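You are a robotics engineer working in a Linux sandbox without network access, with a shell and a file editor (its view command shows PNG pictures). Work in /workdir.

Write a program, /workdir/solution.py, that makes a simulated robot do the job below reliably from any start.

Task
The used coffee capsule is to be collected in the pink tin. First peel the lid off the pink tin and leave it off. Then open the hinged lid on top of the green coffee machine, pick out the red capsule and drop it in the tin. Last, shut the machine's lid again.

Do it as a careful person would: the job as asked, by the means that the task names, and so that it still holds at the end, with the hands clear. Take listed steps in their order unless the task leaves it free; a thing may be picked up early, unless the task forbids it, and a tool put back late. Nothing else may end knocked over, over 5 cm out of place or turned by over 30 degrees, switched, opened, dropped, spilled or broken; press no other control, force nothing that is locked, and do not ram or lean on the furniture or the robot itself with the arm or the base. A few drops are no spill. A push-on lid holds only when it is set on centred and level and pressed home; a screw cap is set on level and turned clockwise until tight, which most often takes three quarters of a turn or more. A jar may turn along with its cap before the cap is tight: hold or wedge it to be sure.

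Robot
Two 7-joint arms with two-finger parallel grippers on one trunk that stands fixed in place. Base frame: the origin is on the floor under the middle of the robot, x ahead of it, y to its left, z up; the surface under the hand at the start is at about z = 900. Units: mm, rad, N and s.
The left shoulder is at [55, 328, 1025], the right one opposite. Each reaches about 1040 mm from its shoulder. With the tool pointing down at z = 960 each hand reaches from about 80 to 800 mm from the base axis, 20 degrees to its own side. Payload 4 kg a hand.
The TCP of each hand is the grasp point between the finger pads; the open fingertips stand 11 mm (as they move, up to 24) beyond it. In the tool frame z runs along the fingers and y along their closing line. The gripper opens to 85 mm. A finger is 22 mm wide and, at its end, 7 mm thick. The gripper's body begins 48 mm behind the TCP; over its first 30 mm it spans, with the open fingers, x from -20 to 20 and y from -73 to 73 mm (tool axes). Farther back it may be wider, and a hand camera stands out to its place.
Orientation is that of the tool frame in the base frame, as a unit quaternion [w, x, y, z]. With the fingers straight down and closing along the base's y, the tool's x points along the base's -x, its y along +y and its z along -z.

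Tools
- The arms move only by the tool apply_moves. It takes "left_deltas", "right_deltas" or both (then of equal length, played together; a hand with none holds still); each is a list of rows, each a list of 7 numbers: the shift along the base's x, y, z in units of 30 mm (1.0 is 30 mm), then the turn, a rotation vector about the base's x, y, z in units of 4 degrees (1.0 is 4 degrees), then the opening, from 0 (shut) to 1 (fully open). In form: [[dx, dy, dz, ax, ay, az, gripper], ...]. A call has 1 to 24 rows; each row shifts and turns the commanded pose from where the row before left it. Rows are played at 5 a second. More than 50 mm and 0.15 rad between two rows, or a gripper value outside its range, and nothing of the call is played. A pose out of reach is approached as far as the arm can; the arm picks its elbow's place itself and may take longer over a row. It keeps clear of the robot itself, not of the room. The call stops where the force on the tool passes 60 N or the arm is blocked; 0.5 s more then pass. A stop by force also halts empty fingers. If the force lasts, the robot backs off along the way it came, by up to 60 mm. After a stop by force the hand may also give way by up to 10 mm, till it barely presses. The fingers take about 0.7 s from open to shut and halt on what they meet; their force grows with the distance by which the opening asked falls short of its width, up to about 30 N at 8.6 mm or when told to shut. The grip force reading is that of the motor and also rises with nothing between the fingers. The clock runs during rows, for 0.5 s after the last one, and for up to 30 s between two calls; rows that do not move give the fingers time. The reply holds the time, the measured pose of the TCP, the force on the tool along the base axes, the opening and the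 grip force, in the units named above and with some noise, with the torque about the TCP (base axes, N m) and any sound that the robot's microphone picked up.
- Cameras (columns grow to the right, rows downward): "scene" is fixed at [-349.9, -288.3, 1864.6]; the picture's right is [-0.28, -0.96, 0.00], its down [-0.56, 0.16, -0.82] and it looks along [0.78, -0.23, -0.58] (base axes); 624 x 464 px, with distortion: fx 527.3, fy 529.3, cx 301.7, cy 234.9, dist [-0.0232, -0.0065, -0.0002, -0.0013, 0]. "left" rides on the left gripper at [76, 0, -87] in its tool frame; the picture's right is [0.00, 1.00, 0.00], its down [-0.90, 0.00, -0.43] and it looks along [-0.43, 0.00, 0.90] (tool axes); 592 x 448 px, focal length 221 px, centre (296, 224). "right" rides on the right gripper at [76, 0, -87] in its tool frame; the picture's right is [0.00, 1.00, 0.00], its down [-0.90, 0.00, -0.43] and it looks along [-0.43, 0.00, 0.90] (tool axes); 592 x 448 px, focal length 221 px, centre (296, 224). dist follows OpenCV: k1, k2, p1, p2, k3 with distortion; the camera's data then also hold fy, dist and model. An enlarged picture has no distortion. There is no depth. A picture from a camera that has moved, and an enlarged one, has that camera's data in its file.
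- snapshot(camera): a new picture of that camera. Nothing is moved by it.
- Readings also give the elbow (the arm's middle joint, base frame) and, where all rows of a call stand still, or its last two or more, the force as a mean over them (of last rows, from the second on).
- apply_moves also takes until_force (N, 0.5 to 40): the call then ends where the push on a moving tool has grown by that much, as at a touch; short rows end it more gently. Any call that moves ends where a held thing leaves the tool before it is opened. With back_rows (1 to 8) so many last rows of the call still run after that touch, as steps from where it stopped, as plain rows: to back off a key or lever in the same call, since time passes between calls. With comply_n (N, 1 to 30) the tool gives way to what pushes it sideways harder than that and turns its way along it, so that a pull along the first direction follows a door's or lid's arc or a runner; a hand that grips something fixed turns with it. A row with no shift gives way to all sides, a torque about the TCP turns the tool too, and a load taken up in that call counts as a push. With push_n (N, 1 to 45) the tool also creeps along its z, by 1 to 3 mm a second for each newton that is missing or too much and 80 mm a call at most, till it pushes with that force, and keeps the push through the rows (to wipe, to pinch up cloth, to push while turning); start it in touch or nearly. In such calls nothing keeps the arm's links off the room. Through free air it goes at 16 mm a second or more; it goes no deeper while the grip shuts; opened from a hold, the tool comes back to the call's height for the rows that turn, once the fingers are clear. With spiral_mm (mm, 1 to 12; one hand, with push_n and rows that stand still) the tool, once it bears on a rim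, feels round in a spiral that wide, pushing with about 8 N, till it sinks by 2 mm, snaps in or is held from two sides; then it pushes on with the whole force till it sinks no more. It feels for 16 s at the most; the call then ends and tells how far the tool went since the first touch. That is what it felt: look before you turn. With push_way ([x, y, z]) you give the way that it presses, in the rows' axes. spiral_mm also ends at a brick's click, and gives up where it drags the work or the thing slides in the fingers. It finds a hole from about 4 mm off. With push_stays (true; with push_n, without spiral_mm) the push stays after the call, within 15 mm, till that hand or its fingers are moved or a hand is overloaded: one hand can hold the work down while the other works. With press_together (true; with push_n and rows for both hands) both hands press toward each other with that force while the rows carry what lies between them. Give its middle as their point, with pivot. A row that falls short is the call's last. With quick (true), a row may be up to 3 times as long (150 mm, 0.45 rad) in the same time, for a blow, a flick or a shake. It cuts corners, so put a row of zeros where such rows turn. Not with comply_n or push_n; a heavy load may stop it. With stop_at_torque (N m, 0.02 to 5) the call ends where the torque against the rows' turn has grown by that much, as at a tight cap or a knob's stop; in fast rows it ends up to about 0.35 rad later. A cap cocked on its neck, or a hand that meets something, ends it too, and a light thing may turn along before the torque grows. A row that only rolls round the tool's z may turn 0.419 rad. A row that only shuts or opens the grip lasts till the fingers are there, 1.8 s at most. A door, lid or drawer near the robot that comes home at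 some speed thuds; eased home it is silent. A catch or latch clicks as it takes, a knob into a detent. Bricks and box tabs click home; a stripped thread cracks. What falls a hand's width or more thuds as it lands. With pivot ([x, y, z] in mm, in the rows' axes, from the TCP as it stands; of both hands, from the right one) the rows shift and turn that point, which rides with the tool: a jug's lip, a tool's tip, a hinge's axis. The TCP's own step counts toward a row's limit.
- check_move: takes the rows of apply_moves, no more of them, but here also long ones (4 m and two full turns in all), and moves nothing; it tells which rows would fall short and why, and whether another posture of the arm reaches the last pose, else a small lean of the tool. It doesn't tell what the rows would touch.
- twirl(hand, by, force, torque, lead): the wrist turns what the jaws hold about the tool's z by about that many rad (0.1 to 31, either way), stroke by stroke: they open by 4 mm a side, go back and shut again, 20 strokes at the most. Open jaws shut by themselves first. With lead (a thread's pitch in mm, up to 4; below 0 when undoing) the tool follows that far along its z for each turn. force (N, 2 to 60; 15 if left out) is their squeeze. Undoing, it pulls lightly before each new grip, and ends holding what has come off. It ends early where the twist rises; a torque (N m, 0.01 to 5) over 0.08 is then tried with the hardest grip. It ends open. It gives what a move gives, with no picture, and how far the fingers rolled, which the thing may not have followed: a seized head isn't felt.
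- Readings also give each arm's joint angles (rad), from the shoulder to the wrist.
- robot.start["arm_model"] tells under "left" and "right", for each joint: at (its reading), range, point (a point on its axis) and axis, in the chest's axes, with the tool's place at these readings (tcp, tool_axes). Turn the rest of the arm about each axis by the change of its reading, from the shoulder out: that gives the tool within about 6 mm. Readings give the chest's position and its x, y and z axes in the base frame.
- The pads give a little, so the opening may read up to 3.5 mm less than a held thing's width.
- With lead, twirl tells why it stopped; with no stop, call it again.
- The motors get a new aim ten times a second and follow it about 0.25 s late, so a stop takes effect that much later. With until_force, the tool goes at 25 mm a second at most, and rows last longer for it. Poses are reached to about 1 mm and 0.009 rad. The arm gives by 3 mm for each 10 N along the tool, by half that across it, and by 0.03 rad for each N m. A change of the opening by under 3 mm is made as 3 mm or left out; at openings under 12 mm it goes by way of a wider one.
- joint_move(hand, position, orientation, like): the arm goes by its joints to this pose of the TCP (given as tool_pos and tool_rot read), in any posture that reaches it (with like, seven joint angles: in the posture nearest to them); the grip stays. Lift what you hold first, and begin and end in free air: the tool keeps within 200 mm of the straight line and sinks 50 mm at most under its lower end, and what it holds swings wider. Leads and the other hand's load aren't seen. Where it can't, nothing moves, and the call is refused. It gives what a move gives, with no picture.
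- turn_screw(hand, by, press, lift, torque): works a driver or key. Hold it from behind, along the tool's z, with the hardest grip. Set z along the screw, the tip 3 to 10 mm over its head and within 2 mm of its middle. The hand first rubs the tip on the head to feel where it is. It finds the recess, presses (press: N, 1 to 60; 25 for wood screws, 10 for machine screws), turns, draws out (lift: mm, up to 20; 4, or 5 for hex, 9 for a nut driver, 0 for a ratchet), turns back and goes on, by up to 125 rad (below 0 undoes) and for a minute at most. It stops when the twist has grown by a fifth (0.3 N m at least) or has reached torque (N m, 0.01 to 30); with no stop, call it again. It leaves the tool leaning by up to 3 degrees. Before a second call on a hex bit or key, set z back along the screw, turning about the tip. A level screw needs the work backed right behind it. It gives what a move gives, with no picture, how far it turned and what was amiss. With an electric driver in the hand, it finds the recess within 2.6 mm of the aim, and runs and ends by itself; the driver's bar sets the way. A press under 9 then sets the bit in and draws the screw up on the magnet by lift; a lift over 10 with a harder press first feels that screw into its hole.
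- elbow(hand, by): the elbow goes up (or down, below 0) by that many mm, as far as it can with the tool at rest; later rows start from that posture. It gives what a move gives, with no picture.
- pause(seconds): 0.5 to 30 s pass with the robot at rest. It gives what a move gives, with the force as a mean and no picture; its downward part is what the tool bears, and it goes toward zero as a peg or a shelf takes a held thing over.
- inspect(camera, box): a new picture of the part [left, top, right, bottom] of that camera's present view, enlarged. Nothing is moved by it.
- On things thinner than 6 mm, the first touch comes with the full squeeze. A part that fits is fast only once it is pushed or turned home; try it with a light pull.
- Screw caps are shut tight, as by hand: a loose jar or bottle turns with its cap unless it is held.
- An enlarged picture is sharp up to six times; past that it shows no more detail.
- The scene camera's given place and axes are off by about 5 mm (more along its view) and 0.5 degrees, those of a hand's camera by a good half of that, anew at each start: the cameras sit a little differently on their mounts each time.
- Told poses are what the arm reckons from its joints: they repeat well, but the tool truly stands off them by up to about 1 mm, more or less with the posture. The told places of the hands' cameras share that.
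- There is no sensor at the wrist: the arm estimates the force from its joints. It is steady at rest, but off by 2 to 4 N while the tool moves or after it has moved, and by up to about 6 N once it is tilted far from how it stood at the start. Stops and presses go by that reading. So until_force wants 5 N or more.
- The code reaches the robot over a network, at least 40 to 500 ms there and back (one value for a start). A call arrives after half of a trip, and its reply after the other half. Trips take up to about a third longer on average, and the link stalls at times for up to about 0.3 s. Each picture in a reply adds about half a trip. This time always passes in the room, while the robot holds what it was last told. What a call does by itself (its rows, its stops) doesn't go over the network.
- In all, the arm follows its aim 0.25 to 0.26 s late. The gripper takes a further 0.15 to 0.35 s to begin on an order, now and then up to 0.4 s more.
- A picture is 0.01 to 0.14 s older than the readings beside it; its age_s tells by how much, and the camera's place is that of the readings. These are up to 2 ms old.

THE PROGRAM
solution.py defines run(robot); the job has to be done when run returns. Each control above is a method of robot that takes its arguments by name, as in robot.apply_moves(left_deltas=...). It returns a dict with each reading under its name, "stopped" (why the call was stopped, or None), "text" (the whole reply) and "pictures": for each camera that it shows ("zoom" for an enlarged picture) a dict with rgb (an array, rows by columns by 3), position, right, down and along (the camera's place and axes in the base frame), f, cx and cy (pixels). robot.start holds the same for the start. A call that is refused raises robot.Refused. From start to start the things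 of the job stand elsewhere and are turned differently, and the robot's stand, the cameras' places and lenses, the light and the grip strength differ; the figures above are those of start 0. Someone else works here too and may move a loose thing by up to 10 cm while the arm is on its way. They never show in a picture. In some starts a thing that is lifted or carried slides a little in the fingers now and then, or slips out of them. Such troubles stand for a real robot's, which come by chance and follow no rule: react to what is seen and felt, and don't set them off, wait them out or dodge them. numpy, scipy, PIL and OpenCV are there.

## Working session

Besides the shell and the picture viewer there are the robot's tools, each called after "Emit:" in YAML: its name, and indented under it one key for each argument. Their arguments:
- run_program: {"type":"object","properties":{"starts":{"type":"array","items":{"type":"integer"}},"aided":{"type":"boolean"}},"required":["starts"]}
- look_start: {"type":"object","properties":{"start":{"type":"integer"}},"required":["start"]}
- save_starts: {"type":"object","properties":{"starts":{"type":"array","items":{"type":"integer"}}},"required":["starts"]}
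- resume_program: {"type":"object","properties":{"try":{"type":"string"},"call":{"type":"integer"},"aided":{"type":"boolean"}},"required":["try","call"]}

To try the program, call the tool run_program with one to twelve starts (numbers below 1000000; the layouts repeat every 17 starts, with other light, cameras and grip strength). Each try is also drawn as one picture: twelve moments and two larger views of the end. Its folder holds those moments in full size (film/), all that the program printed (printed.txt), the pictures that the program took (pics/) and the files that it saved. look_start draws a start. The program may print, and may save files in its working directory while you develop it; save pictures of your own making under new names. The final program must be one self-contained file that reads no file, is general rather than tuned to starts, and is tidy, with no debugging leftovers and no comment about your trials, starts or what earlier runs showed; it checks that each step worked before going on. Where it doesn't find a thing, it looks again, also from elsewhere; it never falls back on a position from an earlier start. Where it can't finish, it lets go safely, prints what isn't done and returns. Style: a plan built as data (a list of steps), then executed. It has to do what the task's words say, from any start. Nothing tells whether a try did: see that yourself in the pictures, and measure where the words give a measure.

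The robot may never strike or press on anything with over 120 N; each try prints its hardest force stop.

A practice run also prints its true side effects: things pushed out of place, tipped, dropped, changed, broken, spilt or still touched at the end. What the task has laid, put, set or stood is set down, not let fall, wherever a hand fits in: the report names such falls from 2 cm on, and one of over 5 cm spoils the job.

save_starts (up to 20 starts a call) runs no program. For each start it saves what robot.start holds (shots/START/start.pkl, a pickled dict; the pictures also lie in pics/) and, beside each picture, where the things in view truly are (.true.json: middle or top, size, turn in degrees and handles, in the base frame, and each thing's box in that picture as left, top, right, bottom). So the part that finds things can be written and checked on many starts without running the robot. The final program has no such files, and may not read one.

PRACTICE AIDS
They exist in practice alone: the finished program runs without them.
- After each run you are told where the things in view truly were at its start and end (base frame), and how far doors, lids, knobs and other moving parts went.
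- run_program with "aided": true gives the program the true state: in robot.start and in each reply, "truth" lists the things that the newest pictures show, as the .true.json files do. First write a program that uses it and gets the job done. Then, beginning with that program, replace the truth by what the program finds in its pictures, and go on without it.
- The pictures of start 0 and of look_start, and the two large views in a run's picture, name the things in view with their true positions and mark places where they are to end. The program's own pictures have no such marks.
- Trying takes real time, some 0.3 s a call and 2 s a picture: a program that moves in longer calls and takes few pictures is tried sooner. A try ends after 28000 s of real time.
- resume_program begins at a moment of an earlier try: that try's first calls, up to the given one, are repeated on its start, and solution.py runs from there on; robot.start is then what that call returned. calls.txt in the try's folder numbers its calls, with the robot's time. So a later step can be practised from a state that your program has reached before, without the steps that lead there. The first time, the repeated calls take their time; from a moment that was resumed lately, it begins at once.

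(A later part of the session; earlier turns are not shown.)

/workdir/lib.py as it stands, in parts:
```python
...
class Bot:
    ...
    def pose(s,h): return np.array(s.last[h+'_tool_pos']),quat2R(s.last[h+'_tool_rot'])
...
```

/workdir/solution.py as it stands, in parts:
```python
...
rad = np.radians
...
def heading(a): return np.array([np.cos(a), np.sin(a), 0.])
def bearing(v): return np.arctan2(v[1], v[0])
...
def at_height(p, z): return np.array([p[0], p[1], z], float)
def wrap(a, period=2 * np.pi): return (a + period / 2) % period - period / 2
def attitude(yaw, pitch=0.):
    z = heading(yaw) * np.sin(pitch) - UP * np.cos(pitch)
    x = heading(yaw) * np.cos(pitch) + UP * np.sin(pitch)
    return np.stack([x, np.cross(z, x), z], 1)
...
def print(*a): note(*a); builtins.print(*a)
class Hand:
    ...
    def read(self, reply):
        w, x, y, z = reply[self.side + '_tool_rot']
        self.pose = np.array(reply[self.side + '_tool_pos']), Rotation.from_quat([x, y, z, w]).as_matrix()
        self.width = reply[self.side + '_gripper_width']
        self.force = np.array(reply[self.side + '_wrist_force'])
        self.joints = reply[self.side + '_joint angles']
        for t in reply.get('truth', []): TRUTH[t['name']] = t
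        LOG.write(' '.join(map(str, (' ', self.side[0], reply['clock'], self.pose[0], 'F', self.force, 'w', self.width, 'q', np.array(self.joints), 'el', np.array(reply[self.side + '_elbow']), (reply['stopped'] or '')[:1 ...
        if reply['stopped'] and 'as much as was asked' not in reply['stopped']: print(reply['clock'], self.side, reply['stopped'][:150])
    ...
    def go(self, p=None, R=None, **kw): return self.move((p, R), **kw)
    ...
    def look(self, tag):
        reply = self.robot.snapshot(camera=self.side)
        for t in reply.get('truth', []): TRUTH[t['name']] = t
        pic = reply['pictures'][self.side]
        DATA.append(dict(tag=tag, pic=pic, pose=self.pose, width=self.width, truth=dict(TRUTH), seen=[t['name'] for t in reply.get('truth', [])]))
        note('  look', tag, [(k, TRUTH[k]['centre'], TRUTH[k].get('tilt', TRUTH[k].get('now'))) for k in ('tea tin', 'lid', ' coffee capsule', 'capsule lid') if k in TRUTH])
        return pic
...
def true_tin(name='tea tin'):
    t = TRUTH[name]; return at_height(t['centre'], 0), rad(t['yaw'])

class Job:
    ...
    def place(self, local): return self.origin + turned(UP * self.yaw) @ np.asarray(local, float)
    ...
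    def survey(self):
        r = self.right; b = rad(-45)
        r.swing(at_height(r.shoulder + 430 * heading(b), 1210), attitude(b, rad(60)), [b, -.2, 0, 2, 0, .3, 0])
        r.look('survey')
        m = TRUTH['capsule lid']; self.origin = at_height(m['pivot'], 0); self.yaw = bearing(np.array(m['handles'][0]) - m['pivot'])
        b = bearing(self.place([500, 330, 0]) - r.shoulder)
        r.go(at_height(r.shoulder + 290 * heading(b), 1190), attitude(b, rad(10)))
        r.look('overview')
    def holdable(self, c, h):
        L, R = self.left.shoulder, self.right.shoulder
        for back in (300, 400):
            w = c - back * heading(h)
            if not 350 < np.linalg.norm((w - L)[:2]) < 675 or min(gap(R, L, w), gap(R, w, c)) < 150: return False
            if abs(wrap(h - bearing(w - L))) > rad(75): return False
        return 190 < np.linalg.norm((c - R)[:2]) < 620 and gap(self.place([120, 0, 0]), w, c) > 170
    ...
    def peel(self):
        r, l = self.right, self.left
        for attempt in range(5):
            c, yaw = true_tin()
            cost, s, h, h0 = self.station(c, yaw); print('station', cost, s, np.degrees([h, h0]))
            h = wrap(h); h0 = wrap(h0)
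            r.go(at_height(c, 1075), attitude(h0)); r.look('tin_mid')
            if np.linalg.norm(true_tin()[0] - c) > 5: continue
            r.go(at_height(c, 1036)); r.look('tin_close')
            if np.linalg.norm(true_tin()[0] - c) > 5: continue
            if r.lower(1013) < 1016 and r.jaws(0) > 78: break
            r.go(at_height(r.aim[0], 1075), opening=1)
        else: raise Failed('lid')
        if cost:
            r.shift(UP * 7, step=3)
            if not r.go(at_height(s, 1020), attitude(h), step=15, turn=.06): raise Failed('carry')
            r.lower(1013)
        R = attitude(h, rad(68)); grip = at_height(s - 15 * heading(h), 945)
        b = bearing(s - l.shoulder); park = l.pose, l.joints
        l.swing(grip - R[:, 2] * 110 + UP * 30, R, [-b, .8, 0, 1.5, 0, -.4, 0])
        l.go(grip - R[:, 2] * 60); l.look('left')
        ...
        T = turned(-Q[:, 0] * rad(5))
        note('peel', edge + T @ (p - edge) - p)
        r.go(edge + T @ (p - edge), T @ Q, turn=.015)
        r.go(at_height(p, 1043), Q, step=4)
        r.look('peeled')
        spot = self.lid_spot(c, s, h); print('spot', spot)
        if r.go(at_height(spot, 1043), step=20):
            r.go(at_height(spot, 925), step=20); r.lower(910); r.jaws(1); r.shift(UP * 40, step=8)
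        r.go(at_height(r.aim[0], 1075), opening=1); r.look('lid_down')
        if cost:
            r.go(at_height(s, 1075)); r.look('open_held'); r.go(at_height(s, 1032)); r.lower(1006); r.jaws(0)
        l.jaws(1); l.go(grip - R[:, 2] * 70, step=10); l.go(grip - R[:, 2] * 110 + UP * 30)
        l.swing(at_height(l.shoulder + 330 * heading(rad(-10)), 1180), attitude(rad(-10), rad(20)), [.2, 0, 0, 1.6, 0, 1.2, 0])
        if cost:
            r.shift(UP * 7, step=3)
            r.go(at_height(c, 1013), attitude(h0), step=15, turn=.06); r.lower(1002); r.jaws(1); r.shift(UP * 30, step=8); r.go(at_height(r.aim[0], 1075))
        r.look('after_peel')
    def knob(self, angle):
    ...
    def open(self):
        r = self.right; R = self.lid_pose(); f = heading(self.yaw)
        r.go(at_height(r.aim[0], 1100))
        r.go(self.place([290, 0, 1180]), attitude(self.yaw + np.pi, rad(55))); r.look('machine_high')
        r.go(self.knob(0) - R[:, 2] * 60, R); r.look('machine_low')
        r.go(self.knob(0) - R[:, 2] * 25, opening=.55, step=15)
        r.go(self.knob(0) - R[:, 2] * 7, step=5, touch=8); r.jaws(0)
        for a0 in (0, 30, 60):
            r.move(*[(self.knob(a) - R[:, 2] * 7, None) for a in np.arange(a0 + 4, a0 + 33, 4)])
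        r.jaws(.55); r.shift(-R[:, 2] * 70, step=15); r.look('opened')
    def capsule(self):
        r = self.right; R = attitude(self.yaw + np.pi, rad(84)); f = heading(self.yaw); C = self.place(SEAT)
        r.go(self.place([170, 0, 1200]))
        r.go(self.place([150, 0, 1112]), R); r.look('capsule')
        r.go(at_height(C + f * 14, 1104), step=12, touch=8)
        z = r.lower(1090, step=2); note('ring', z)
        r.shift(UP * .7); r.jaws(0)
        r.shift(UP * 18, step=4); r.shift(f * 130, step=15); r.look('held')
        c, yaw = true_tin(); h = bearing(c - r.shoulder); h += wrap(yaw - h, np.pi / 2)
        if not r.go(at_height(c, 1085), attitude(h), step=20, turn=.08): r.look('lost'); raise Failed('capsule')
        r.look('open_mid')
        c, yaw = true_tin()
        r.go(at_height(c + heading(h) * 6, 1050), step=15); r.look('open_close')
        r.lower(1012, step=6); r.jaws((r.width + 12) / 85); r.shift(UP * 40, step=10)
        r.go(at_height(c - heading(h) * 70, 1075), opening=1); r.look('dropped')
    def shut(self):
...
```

```bash
cd /workdir; cut -c1-210 runs/015_start3/log.txt | sed -n 1,62p; grep -h "ring\|look held\|look open_close\|look dropped" runs/015_start*/log.txt | cut -c1-220
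```

```text
  l 0.0 [ 373.9  336.4 1129.4] F [0. 0. 0.] w 85.1 q [-1.9 -0.3 -1.4  1.6 -0.3  1.6 -2.7] el [  90.  201. 1424.]  
  r 0.0 [ 174.4 -658.1 1129.1] F [0. 0. 0.] w 85.1 q [-0.6  0.1  0.7  1.5 -0.   1.6 -1.8] el [  84.9 -357.1 1443.9]  
survey
  r 6.4 [ 361.1 -638.6 1210. ] F [-0.6  0.3  0. ] w 85.1 q [-0.8 -0.4  0.   2.1  0.   0.3 -0. ] el [ -51.1 -232.9 1419.1]  
  look survey [('tea tin', [184.0, -525.0, 956.0], 0), ('lid', [368.0, -748.0, 1532.0], 0), ('capsule lid', [777.0, -532.0, 1113.0], -0.0)]
  r 10.0 [ 307.4 -479.4 1191. ] F [ 0.1 -0.2  0.7] w 85.1 q [-0.7 -0.2 -0.1  1.6 -0.   1.6  0.1] el [  -1.9 -289.9 1439. ]  
  look overview [('tea tin', [184.0, -525.0, 956.0], 0), ('lid', [368.0, -748.0, 1532.0], 0), ('capsule lid', [777.0, -532.0, 1113.0], -0.0)]
peel
station 45.0 [ 184. -525.    0.] [241. 211.]
  r 16.0 [ 183.7 -525.5 1074.4] F [0.  0.5 1.4] w 85.1 q [-1.1 -0.2 -0.1  1.9 -0.   1.4 -1.6] el [  21.1 -262.1 1437.9]  
  look tin_mid [('tea tin', [184.0, -525.0, 956.0], 0), ('lid', [184.0, -525.0, 1007.0], 0), ('capsule lid', [777.0, -532.0, 1113.0], -0.0)]
  r 18.0 [ 183.7 -525.8 1035.4] F [ 1.1 -0.1  1.6] w 85.1 q [-1.1 -0.2 -0.1  2.  -0.   1.3 -1.6] el [  25.  -272.1 1440.1]  
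  look tin_close [('tea tin', [184.0, -525.0, 956.0], 0), ('lid', [184.0, -525.0, 1007.0], 0), ('capsule lid', [777.0, -532.0, 1113.0], -0.0)]
  r 20.7 [ 184.  -525.9 1012.5] F [1.  0.1 0.6] w 85.1 q [-1.1 -0.1 -0.1  2.1 -0.   1.2 -1.6] el [  29.  -279.9 1441. ]  
  r 22.9 [ 183.7 -525.4 1013.1] F [ 1.  -0.1  0.4] w 81.5 q [-1.1 -0.1 -0.1  2.1 -0.   1.2 -1.6] el [  29.  -278.9 1441. ]  
  r 24.5 [ 183.7 -525.4 1018.8] F [ 0.3  0.6 -2.1] w 81.5 q [-1.1 -0.1 -0.1  2.1 -0.   1.2 -1.6] el [  27.1 -277.  1440.9]  
  r 27.2 [ 184.5 -525.9 1020. ] F [ 0.3 -0.4 -3. ] w 81.5 q [-1.  -0.1 -0.   2.1 -0.   1.2 -1.1] el [  22.9 -280.1 1440.8]  
  r 28.8 [ 184.3 -525.9 1013.3] F [0.2 0.3 0.7] w 81.5 q [-1.  -0.1 -0.   2.1 -0.   1.2 -1.1] el [  25.  -281.9 1440.9] stopped in row 2 (right hand): the force on the tool changed by as much as was asked; the 
  r 30.0 [ 184.3 -525.9 1013.3] F [0.4 0.5 0.6] w 81.5 q [-1.  -0.1 -0.   2.1 -0.   1.2 -1.1] el [  25.  -281.9 1440.9]  
  l 42.1 [ 240.3 -422.3 1015.9] F [-1.4  0.3 -0.5] w 85.1 q [ 0.5  1.2 -1.2  1.2  0.1  0.5  1.2] el [ 402.2  139.1 1178. ]  
  l 43.6 [ 218.  -463.2  967.3] F [ 0.4 -0.6  0.4] w 85.1 q [ 0.6  1.3 -1.2  1.1  0.1  0.4  1.2] el [ 389.8   96.  1140.1]  
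  look left [('tea tin', [184.0, -526.0, 957.0], 0), ('lid', [184.0, -526.0, 1007.0], 0), ('capsule lid', [777.0, -532.0, 1113.0], -0.0)]
  l 47.6 [ 191.2 -511.4  945.3] F [1.  0.7 0.1] w 85.1 q [ 0.8  1.4 -1.2  1.   0.1  0.4  1.2] el [ 359.1   48.1 1115.9]  
  l 49.9 [ 192.5 -511.7  945.9] F [ 1.4 -1.5  1.1] w 73.6 q [ 0.8  1.4 -1.2  1.   0.1  0.4  1.2] el [ 359.    48.1 1115. ]  
peel [ 0.1 -0.1  3.5]
  r 52.1 [ 184.7 -526.  1015.8] F [-1.7 -0.7 -5.6] w 81.5 q [-1.  -0.1 -0.   2.1  0.   1.2 -1.1] el [  31. -294. 1443.]  
  r 54.4 [ 184.  -525.7 1044.2] F [ 0.7 -1.1 -0.6] w 81.5 q [-1.  -0.2 -0.   2.   0.   1.3 -1.1] el [  18.9 -273.  1440. ]  pop
  look peeled [('tea tin', [182.0, -525.0, 957.0], 0), ('lid', [184.0, -525.0, 1038.0], 0), ('capsule lid', [777.0, -532.0, 1113.0], -0.0)]
spot [ 404. -505.    0.]
  r 58.5 [ 403.9 -504.8 1043.8] F [-0.7  0.2 -0.5] w 81.5 q [-0.7  0.2 -0.3  1.6  0.1  1.3 -1.7] el [ 125.  -391.1 1436.1]  
  r 60.6 [ 403.5 -505.3  925. ] F [0.6 0.4 0.3] w 81.5 q [-0.7  0.3 -0.3  1.9  0.1  0.9 -1.7] el [ 165.9 -424.  1421.2]  
  r 62.5 [ 404.5 -505.5  915.9] F [ 1.3  0.3 -0.4] w 81.5 q [-0.7  0.4 -0.3  1.9  0.1  0.9 -1.7] el [ 171.2 -427.  1419.2] stopped in row 4 (right hand): the force on the tool changed by as much as was asked; t
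  r 64.0 [ 403.4 -505.4  915.6] F [ 1.3  0.4 -0.7] w 81.5 q [-0.7  0.4 -0.3  1.9  0.1  0.9 -1.7] el [ 170. -426. 1419.] stopped in row 2 (right hand): the force on the tool changed by as much as was asked; the 
  r 65.5 [ 403.5 -505.4  914.8] F [ 1.9  1.  -0.2] w 85.1 q [-0.7  0.4 -0.3  1.9  0.1  0.9 -1.7] el [ 171.  -426.1 1418.8]  
  r 67.5 [ 403.6 -505.8  954.8] F [ 0.4  2.2 -0.1] w 85.1 q [-0.7  0.3 -0.3  1.8  0.1  1.  -1.7] el [ 152.  -411.8 1426.9]  
  r 69.2 [ 403.2 -505.3 1074.2] F [-0.4  0.7 -0.4] w 85.1 q [-0.7  0.2 -0.2  1.6  0.   1.4 -1.7] el [ 118.  -384.1 1438.2]  
  look lid_down [('tea tin', [182.0, -525.0, 957.0], 0), ('lid', [404.0, -505.0, 909.0], 0), ('capsule lid', [777.0, -532.0, 1113.0], -0.0)]
  r 72.5 [ 184.6 -524.8 1073.7] F [ 1.1 -0.3  0.7] w 85.1 q [-1.  -0.2  0.   1.9  0.   1.4 -1.1] el [  14.  -266.9 1438.1]  
  look open_held [('tea tin', [182.0, -525.0, 957.0], 0), ('lid', [404.0, -505.0, 909.0], 0), ('capsule lid', [777.0, -532.0, 1113.0], -0.0)]
  r 74.5 [ 184.1 -525.3 1030.8] F [-0.2 -0.1  1.2] w 85.1 q [-1.  -0.2  0.   2.1  0.   1.2 -1.1] el [  20.2 -278.1 1440. ]  
  r 76.8 [ 184.2 -525.1 1005. ] F [1.2 1.7 0.5] w 85.1 q [-1.  -0.1  0.   2.1  0.   1.2 -1.1] el [  26. -287. 1442.]  
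  r 78.9 [ 183.7 -524.6 1005.3] F [-2.2  1.4 -0.3] w 73.6 q [-1.  -0.1  0.   2.1  0.   1.2 -1.1] el [  24.9 -286.  1442.1]  
  l 80.4 [ 190.9 -511.8  945.6] F [-1.  -0.6  0.8] w 85.1 q [ 0.8  1.4 -1.2  1.   0.1  0.4  1.2] el [ 357.9   47.  1116.1]  
  l 83.0 [ 221.9 -454.7  972. ] F [-0.7 -0.7 -0.5] w 85.1 q [ 0.6  1.3 -1.2  1.1  0.1  0.4  1.2] el [ 393.9  104.  1145. ]  
  l 84.4 [ 239.8 -421.7 1016.9] F [-0.6 -1.5  0.3] w 85.1 q [ 0.5  1.2 -1.2  1.2  0.1  0.5  1.2] el [ 402.2  139.1 1179.1]  
  l 89.1 [ 379.8  271.4 1179.8] F [-0.5  0.7  0.7] w 85.1 q [ 0.  -0.2 -0.1  1.7 -0.   1.3  0.1] el [ -33.1  335.2 1435.1]  
  r 90.6 [ 184.  -525.  1011.8] F [ 1.4 -0.2 -3. ] w 73.6 q [-1.  -0.1  0.   2.1  0.   1.2 -1.1] el [  23.9 -283.1 1441. ]  
  r 93.3 [ 184.3 -525.6 1012.3] F [ 0.5  2.  -2.2] w 73.6 q [-1.1 -0.1 -0.   2.1 -0.   1.2 -1.6] el [  25.8 -281.8 1441.1]  
  r 95.1 [ 184.6 -525.2 1005.3] F [ 0.5 -0.1 -1.6] w 73.6 q [-1.  -0.1 -0.   2.1 -0.   1.2 -1.6] el [  28.2 -284.9 1442.1] stopped in row 3 (right hand): the force on the tool changed by as much as was asked; t
  r 96.6 [ 184.8 -525.5 1005.4] F [ 0.5  0.4 -1.6] w 73.6 q [-1.  -0.1 -0.   2.1 -0.   1.2 -1.6] el [  28.2 -284.9 1442.1] stopped in row 1 (right hand): the force on the tool changed by as much as was asked; t
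  r 98.1 [ 184.8 -525.6 1005.5] F [0.9 0.6 0.8] w 85.1 q [-1.  -0.1 -0.   2.1 -0.   1.2 -1.6] el [  28.2 -284.9 1442.1]  
  r 99.8 [ 184.3 -525.1 1035.5] F [ 1.3  0.4 -1.4] w 85.1 q [-1.  -0.2 -0.   2.  -0.   1.3 -1.6] el [  21.  -272.9 1440. ]  
  r 101.2 [ 184.3 -524.9 1074.7] F [-0.2  0.3 -0.9] w 85.1 q [-1.  -0.2 -0.   1.9 -0.   1.4 -1.6] el [  15.  -264.9 1438. ]  
  look after_peel [('tea tin', [184.0, -527.0, 956.0], 0), ('lid', [404.0, -505.0, 909.0], 0), ('capsule lid', [777.0, -532.0, 1113.0], -0.0)]
open
  r 103.0 [ 184.3 -525.2 1099.7] F [ 0.6  1.3 -0.7] w 85.1 q [-1.  -0.2 -0.   1.9 -0.   1.5 -1.6] el [  12.8 -261.8 1437. ]  
  r 107.9 [ 622.5 -367.2 1180.2] F [-1.3  0.6  0.9] w 85.1 q [-0.2  0.4 -0.9  1.5  1.3  1.4 -1.7] el [ 209.  -373.9 1416. ]  
  look machine_high [('tea tin', [184.0, -527.0, 956.0], 0), ('lid', [404.0, -505.0, 909.0], 0), ('capsule lid', [777.0, -532.0, 1113.0], -0.0)]
  r 110.6 [ 681.8 -431.  1113.4] F [-1.2  1.6  1.7] w 85.1 q [-0.1  0.6 -0.6  1.8  1.9  1.4 -2.3] el [ 294.8 -367.  1372.2]  
  look machine_low [('tea tin', [184.0, -527.0, 956.0], 0), ('lid', [404.0, -505.0, 909.0], 0), ('capsule lid', [777.0, -532.0, 1113.0], -0.0)]
  r 112.9 [ 705.5 -456.5 1106.3] F [-0.6  1.8  1.7] w 47.2 q [-0.2  0.7 -0.6  1.8  2.   1.4 -2.3] el [ 307.  -382.9 1361.9]  
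  r 114.7 [ 716.9 -469.4 1103.6] F [-1.2  0.8  1.4] w 47.2 q [-0.2  0.7 -0.6  1.7  2.   1.3 -2.2] el [ 310.9 -388.  1356.9]  
ring 1098.3
  look held [('tea tin', [313.0, -572.0, 956.0], 0), ('lid', [473.0, -512.0, 909.0], 0), (' coffee capsule', [698.0, -448.0, 1104.0], 0), ('capsule lid', [813.0, -571.0, 1194.0], 94.7)]
  look open_close [('tea tin', [313.0, -572.0, 956.0], 0), ('lid', [473.0, -512.0, 909.0], 0), (' coffee capsule', [309.0, -565.0, 1034.0], 85), ('capsule lid', [813.0, -571.0, 1194.0], 94.7)]
  look dropped [('tea tin', [313.0, -572.0, 956.0], 0), ('lid', [473.0, -512.0, 909.0], 0), (' coffee capsule', [305.0, -561.0, 917.0], 104), ('capsule lid', [813.0, -571.0, 1194.0], 94.7)]
ring 1099.1
  look held [('tea tin', [273.0, -632.0, 956.0], 0), ('lid', [454.0, -592.0, 909.0], 0), (' coffee capsule', [647.0, -498.0, 1103.0], 0), ('capsule lid', [763.0, -621.0, 1194.0], 94.4)]
  look open_close [('tea tin', [273.0, -632.0, 956.0], 0), ('lid', [454.0, -592.0, 909.0], 0), (' coffee capsule', [273.0, -624.0, 1033.0], 84), ('capsule lid', [763.0, -621.0, 1194.0], 94.4)]
  look dropped [('tea tin', [273.0, -632.0, 956.0], 0), ('lid', [454.0, -592.0, 909.0], 0), (' coffee capsule', [269.0, -636.0, 917.0], 104), ('capsule lid', [763.0, -621.0, 1194.0], 94.4)]
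ring 1099.2
  look held [('tea tin', [254.0, -440.0, 956.0], 0), ('lid', [414.0, -500.0, 909.0], 0), (' coffee capsule', [697.0, -448.0, 1103.0], 0), ('capsule lid', [813.0, -571.0, 1194.0], 94.7)]
  look open_close [('tea tin', [254.0, -440.0, 956.0], 0), ('lid', [414.0, -500.0, 909.0], 0), (' coffee capsule', [246.0, -439.0, 1033.0], 84), ('capsule lid', [813.0, -571.0, 1194.0], 94.7)]
  look dropped [('tea tin', [254.0, -440.0, 956.0], 0), ('lid', [414.0, -500.0, 909.0], 0), (' coffee capsule', [263.0, -439.0, 917.0], 0), ('capsule lid', [813.0, -571.0, 1194.0], 94.7)]
ring 1097.8
  look held [('tea tin', [184.0, -527.0, 956.0], 0), ('lid', [404.0, -505.0, 909.0], 0), (' coffee capsule', [697.0, -448.0, 1103.0], 0), ('capsule lid', [813.0, -571.0, 1194.0], 94.2)]
  look open_close [('tea tin', [184.0, -527.0, 956.0], 0), ('lid', [404.0, -505.0, 909.0], 0), (' coffee capsule', [178.0, -517.0, 1035.0], 86), ('capsule lid', [813.0, -571.0, 1194.0], 94.2)]
  look dropped [('tea tin', [184.0, -527.0, 956.0], 0), ('lid', [404.0, -505.0, 909.0], 0), (' coffee capsule', [180.0, -520.0, 917.0], 104), ('capsule lid', [813.0, -571.0, 1194.0], 94.2)]
ring 1100.2
  look held [('tea tin', [439.0, -554.0, 956.0], 0), ('lid', [598.0, -494.0, 909.0], 0), (' coffee capsule', [697.0, -448.0, 1103.0], 0), ('capsule lid', [813.0, -571.0, 1194.0], 94.5)]
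  look open_close [('tea tin', [439.0, -554.0, 956.0], 0), ('lid', [598.0, -494.0, 909.0], 0), (' coffee capsule', [434.0, -549.0, 1035.0], 85), ('capsule lid', [813.0, -571.0, 1194.0], 94.5)]
  look dropped [('tea tin', [439.0, -554.0, 956.0], 0), ('lid', [598.0, -494.0, 909.0], 0), (' coffee capsule', [448.0, -566.0, 917.0], 180), ('capsule lid', [813.0, -571.0, 1194.0], 94.5)]
```

View /workdir/runs/015_start3/film.png

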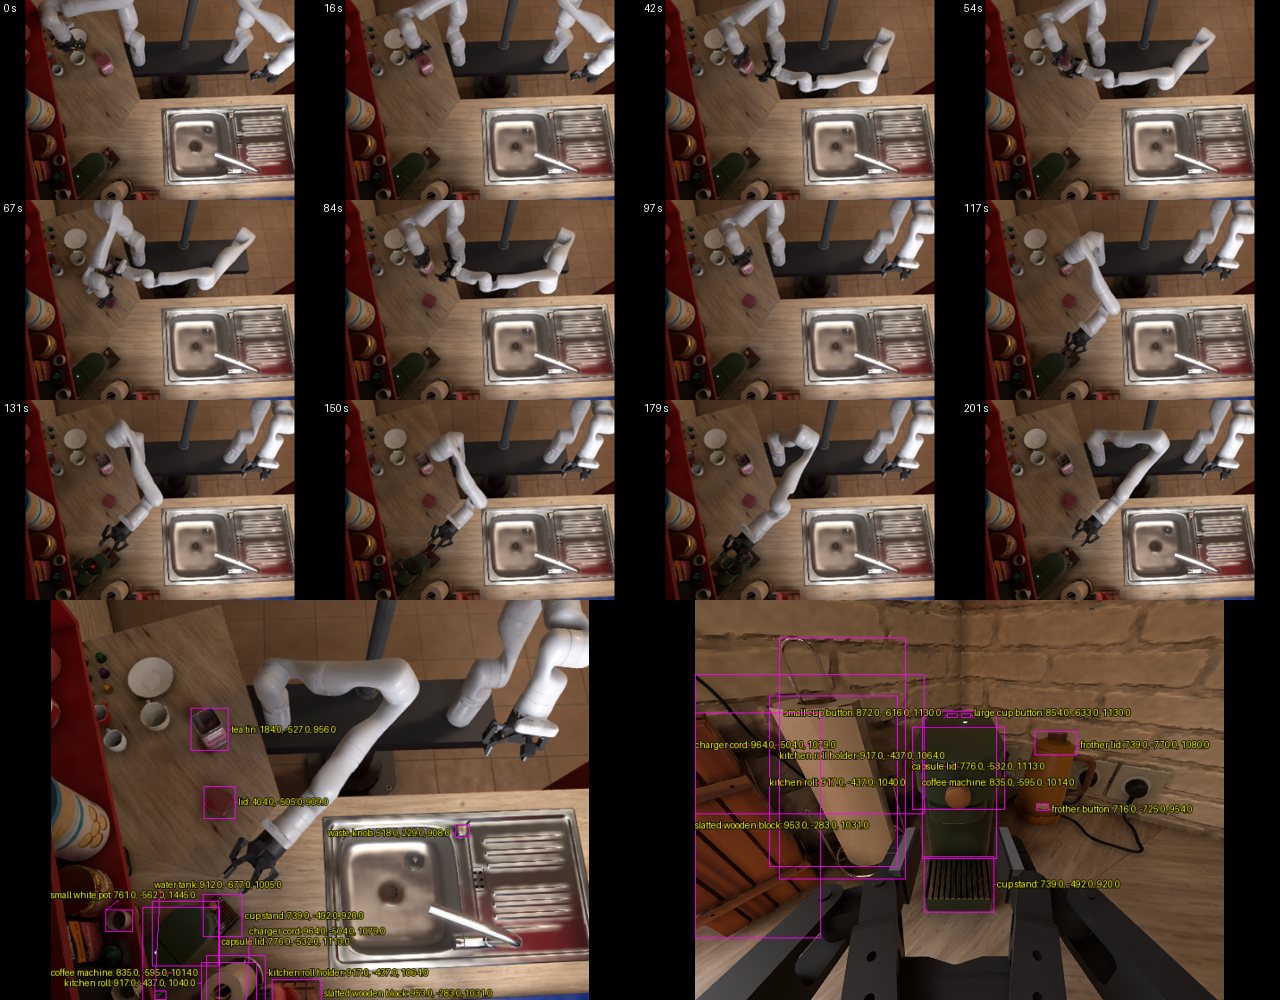

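View /workdir/runs/015_start4/film.png

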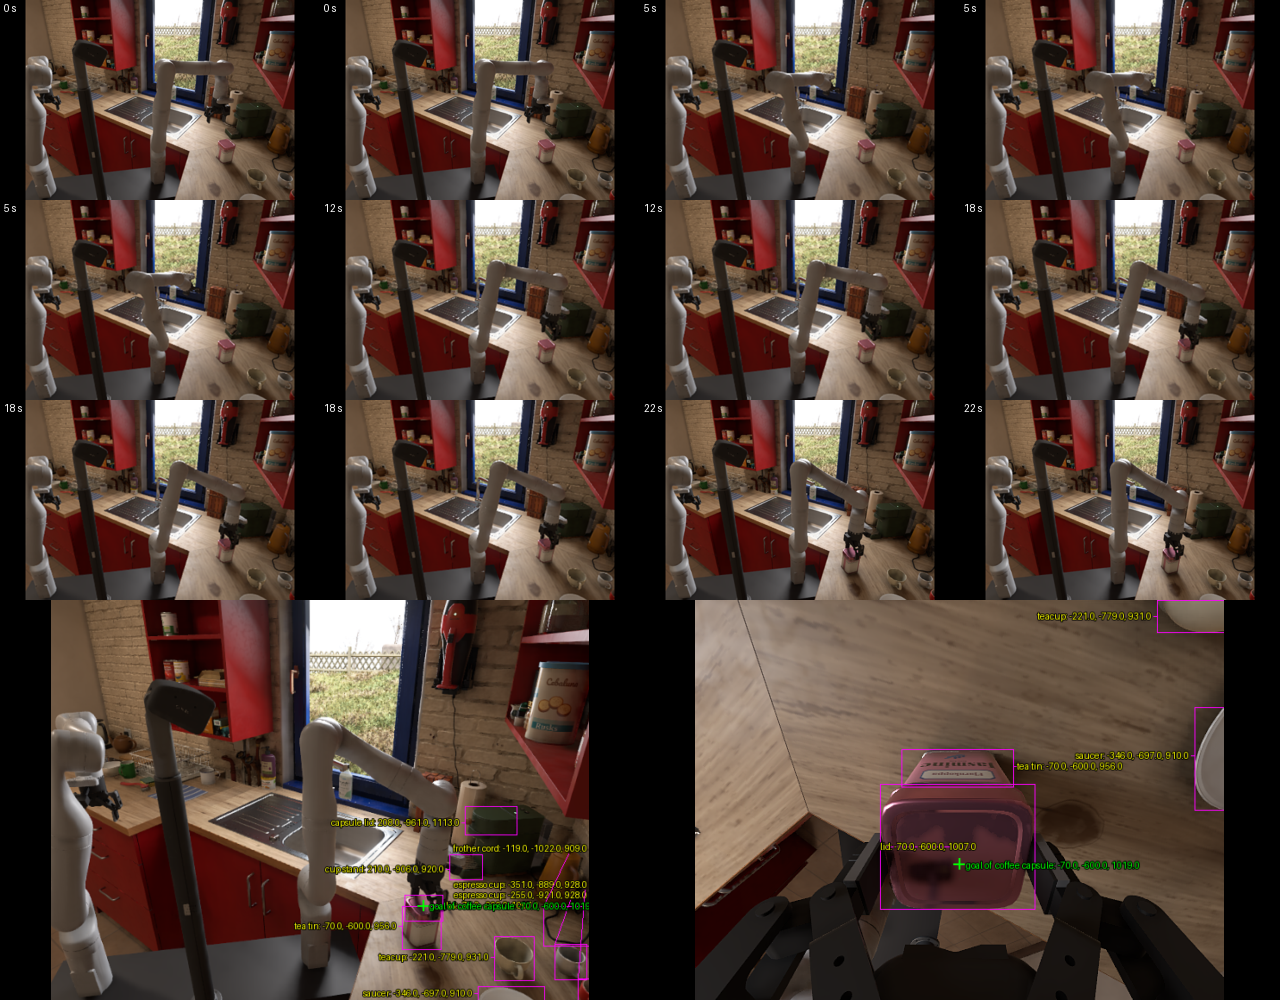

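```bash
cd /workdir; python3 - <<'E'
s=open('solution.py').read()
s=s.replace("""        b = bearing(self.place([500, 330, 0]) - r.shoulder)
        r.go(at_height(r.shoulder + 290 * heading(b), 1190), attitude(b, rad(10)))
        r.look('overview')
""","""        for b in rad([-110, -85, -60, -35, -10, 15]):
            r.go(at_height(r.shoulder + 310 * heading(b), 1190), attitude(b, rad(20)), step=40, turn=.13)
            r.look('sweep')
""")
s=s.replace("""        r = self.right; b = rad(-45)
""","""        r = self.right; b = rad(-45)
        d = r.pose[0] - r.shoulder
        if np.hypot(d[0], d[1]) > 300: r.go(at_height(r.shoulder + 290 * heading(bearing(d)), r.pose[0][2]))
""")
s=s.replace("if not 350 < np.linalg.norm((w - L)[:2]) < 675 or","if w[0] < R[0] + 100 or not 350 < np.linalg.norm((w - L)[:2]) < 675 or")
s=s.replace("r.go(at_height(c, 1075), attitude(h0)); r.look('tin_mid')","r.go(at_height(c - 30 * heading(h0), 1070), attitude(h0, rad(20))); r.look('tin_mid')")
s=s.replace("r.go(at_height(c, 1036)); r.look('tin_close')","r.go(at_height(c, 1036), attitude(h0)); r.look('tin_close')")
s=s.replace("""            if np.linalg.norm(true_tin()[0] - c) > 5: continue""","""            if np.linalg.norm(true_tin()[0] - c) > 5: print('MOVED', r.pose[0], c, true_tin()); continue""")
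s=s.replace("r.go(at_height(r.aim[0], 1075), opening=1)\n        else","r.go(at_height(r.aim[0], 1050), opening=1)\n        else")
s=s.replace("r.go(at_height(r.aim[0], 1075), opening=1); r.look('lid_down')","r.go(at_height(r.aim[0], 1050), opening=1); r.look('lid_down')")
s=s.replace("r.go(at_height(s, 1075)); r.look('open_held'); r.go(at_height(s, 1032))","r.go(at_height(s, 1036)); r.look('open_held')")
s=s.replace("r.go(at_height(r.aim[0], 1075))\n        r.look('after_peel')","r.go(at_height(r.aim[0], 1050))\n        h = bearing(c - r.shoulder); r.go(at_height(c - 50 * heading(h), 1075), attitude(h, rad(20))); r.look('after_peel')")
s=s.replace("        r.go(at_height(r.aim[0], 1100))\n","")
s=s.replace("""h = bearing(c - r.shoulder); h += wrap(yaw - h, np.pi / 2)
        if not r.go(at_height(c, 1085), attitude(h), step=20, turn=.08)""","""h = bearing(c - r.shoulder)
        if not r.go(at_height(c - 60 * heading(h), 1080), attitude(h, rad(20)), step=20, turn=.08)""")
s=s.replace("""        c, yaw = true_tin()
        r.go(at_height(c + heading(h) * 6, 1050), step=15); r.look('open_close')""","""        if np.linalg.norm(true_tin()[0] - c) > 5: print('MOVED open', r.pose[0], c, true_tin())
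        c, yaw = true_tin()
        r.go(at_height(c + heading(h) * 4, 1050), attitude(h), step=15); r.look('open_close')""")
s=s.replace("r.go(at_height(c - heading(h) * 70, 1075), opening=1); r.look('dropped')","r.go(at_height(c - heading(h) * 42, 1075), attitude(h, rad(20)), opening=1); r.look('dropped')")
s=s.replace("'F', self.force, 'w'","'F', self.force, 'T', reply[self.side + '_ft_torque'], 'w'")
open('solution.py','w').write(s)
E
```

```text
(no output)
```

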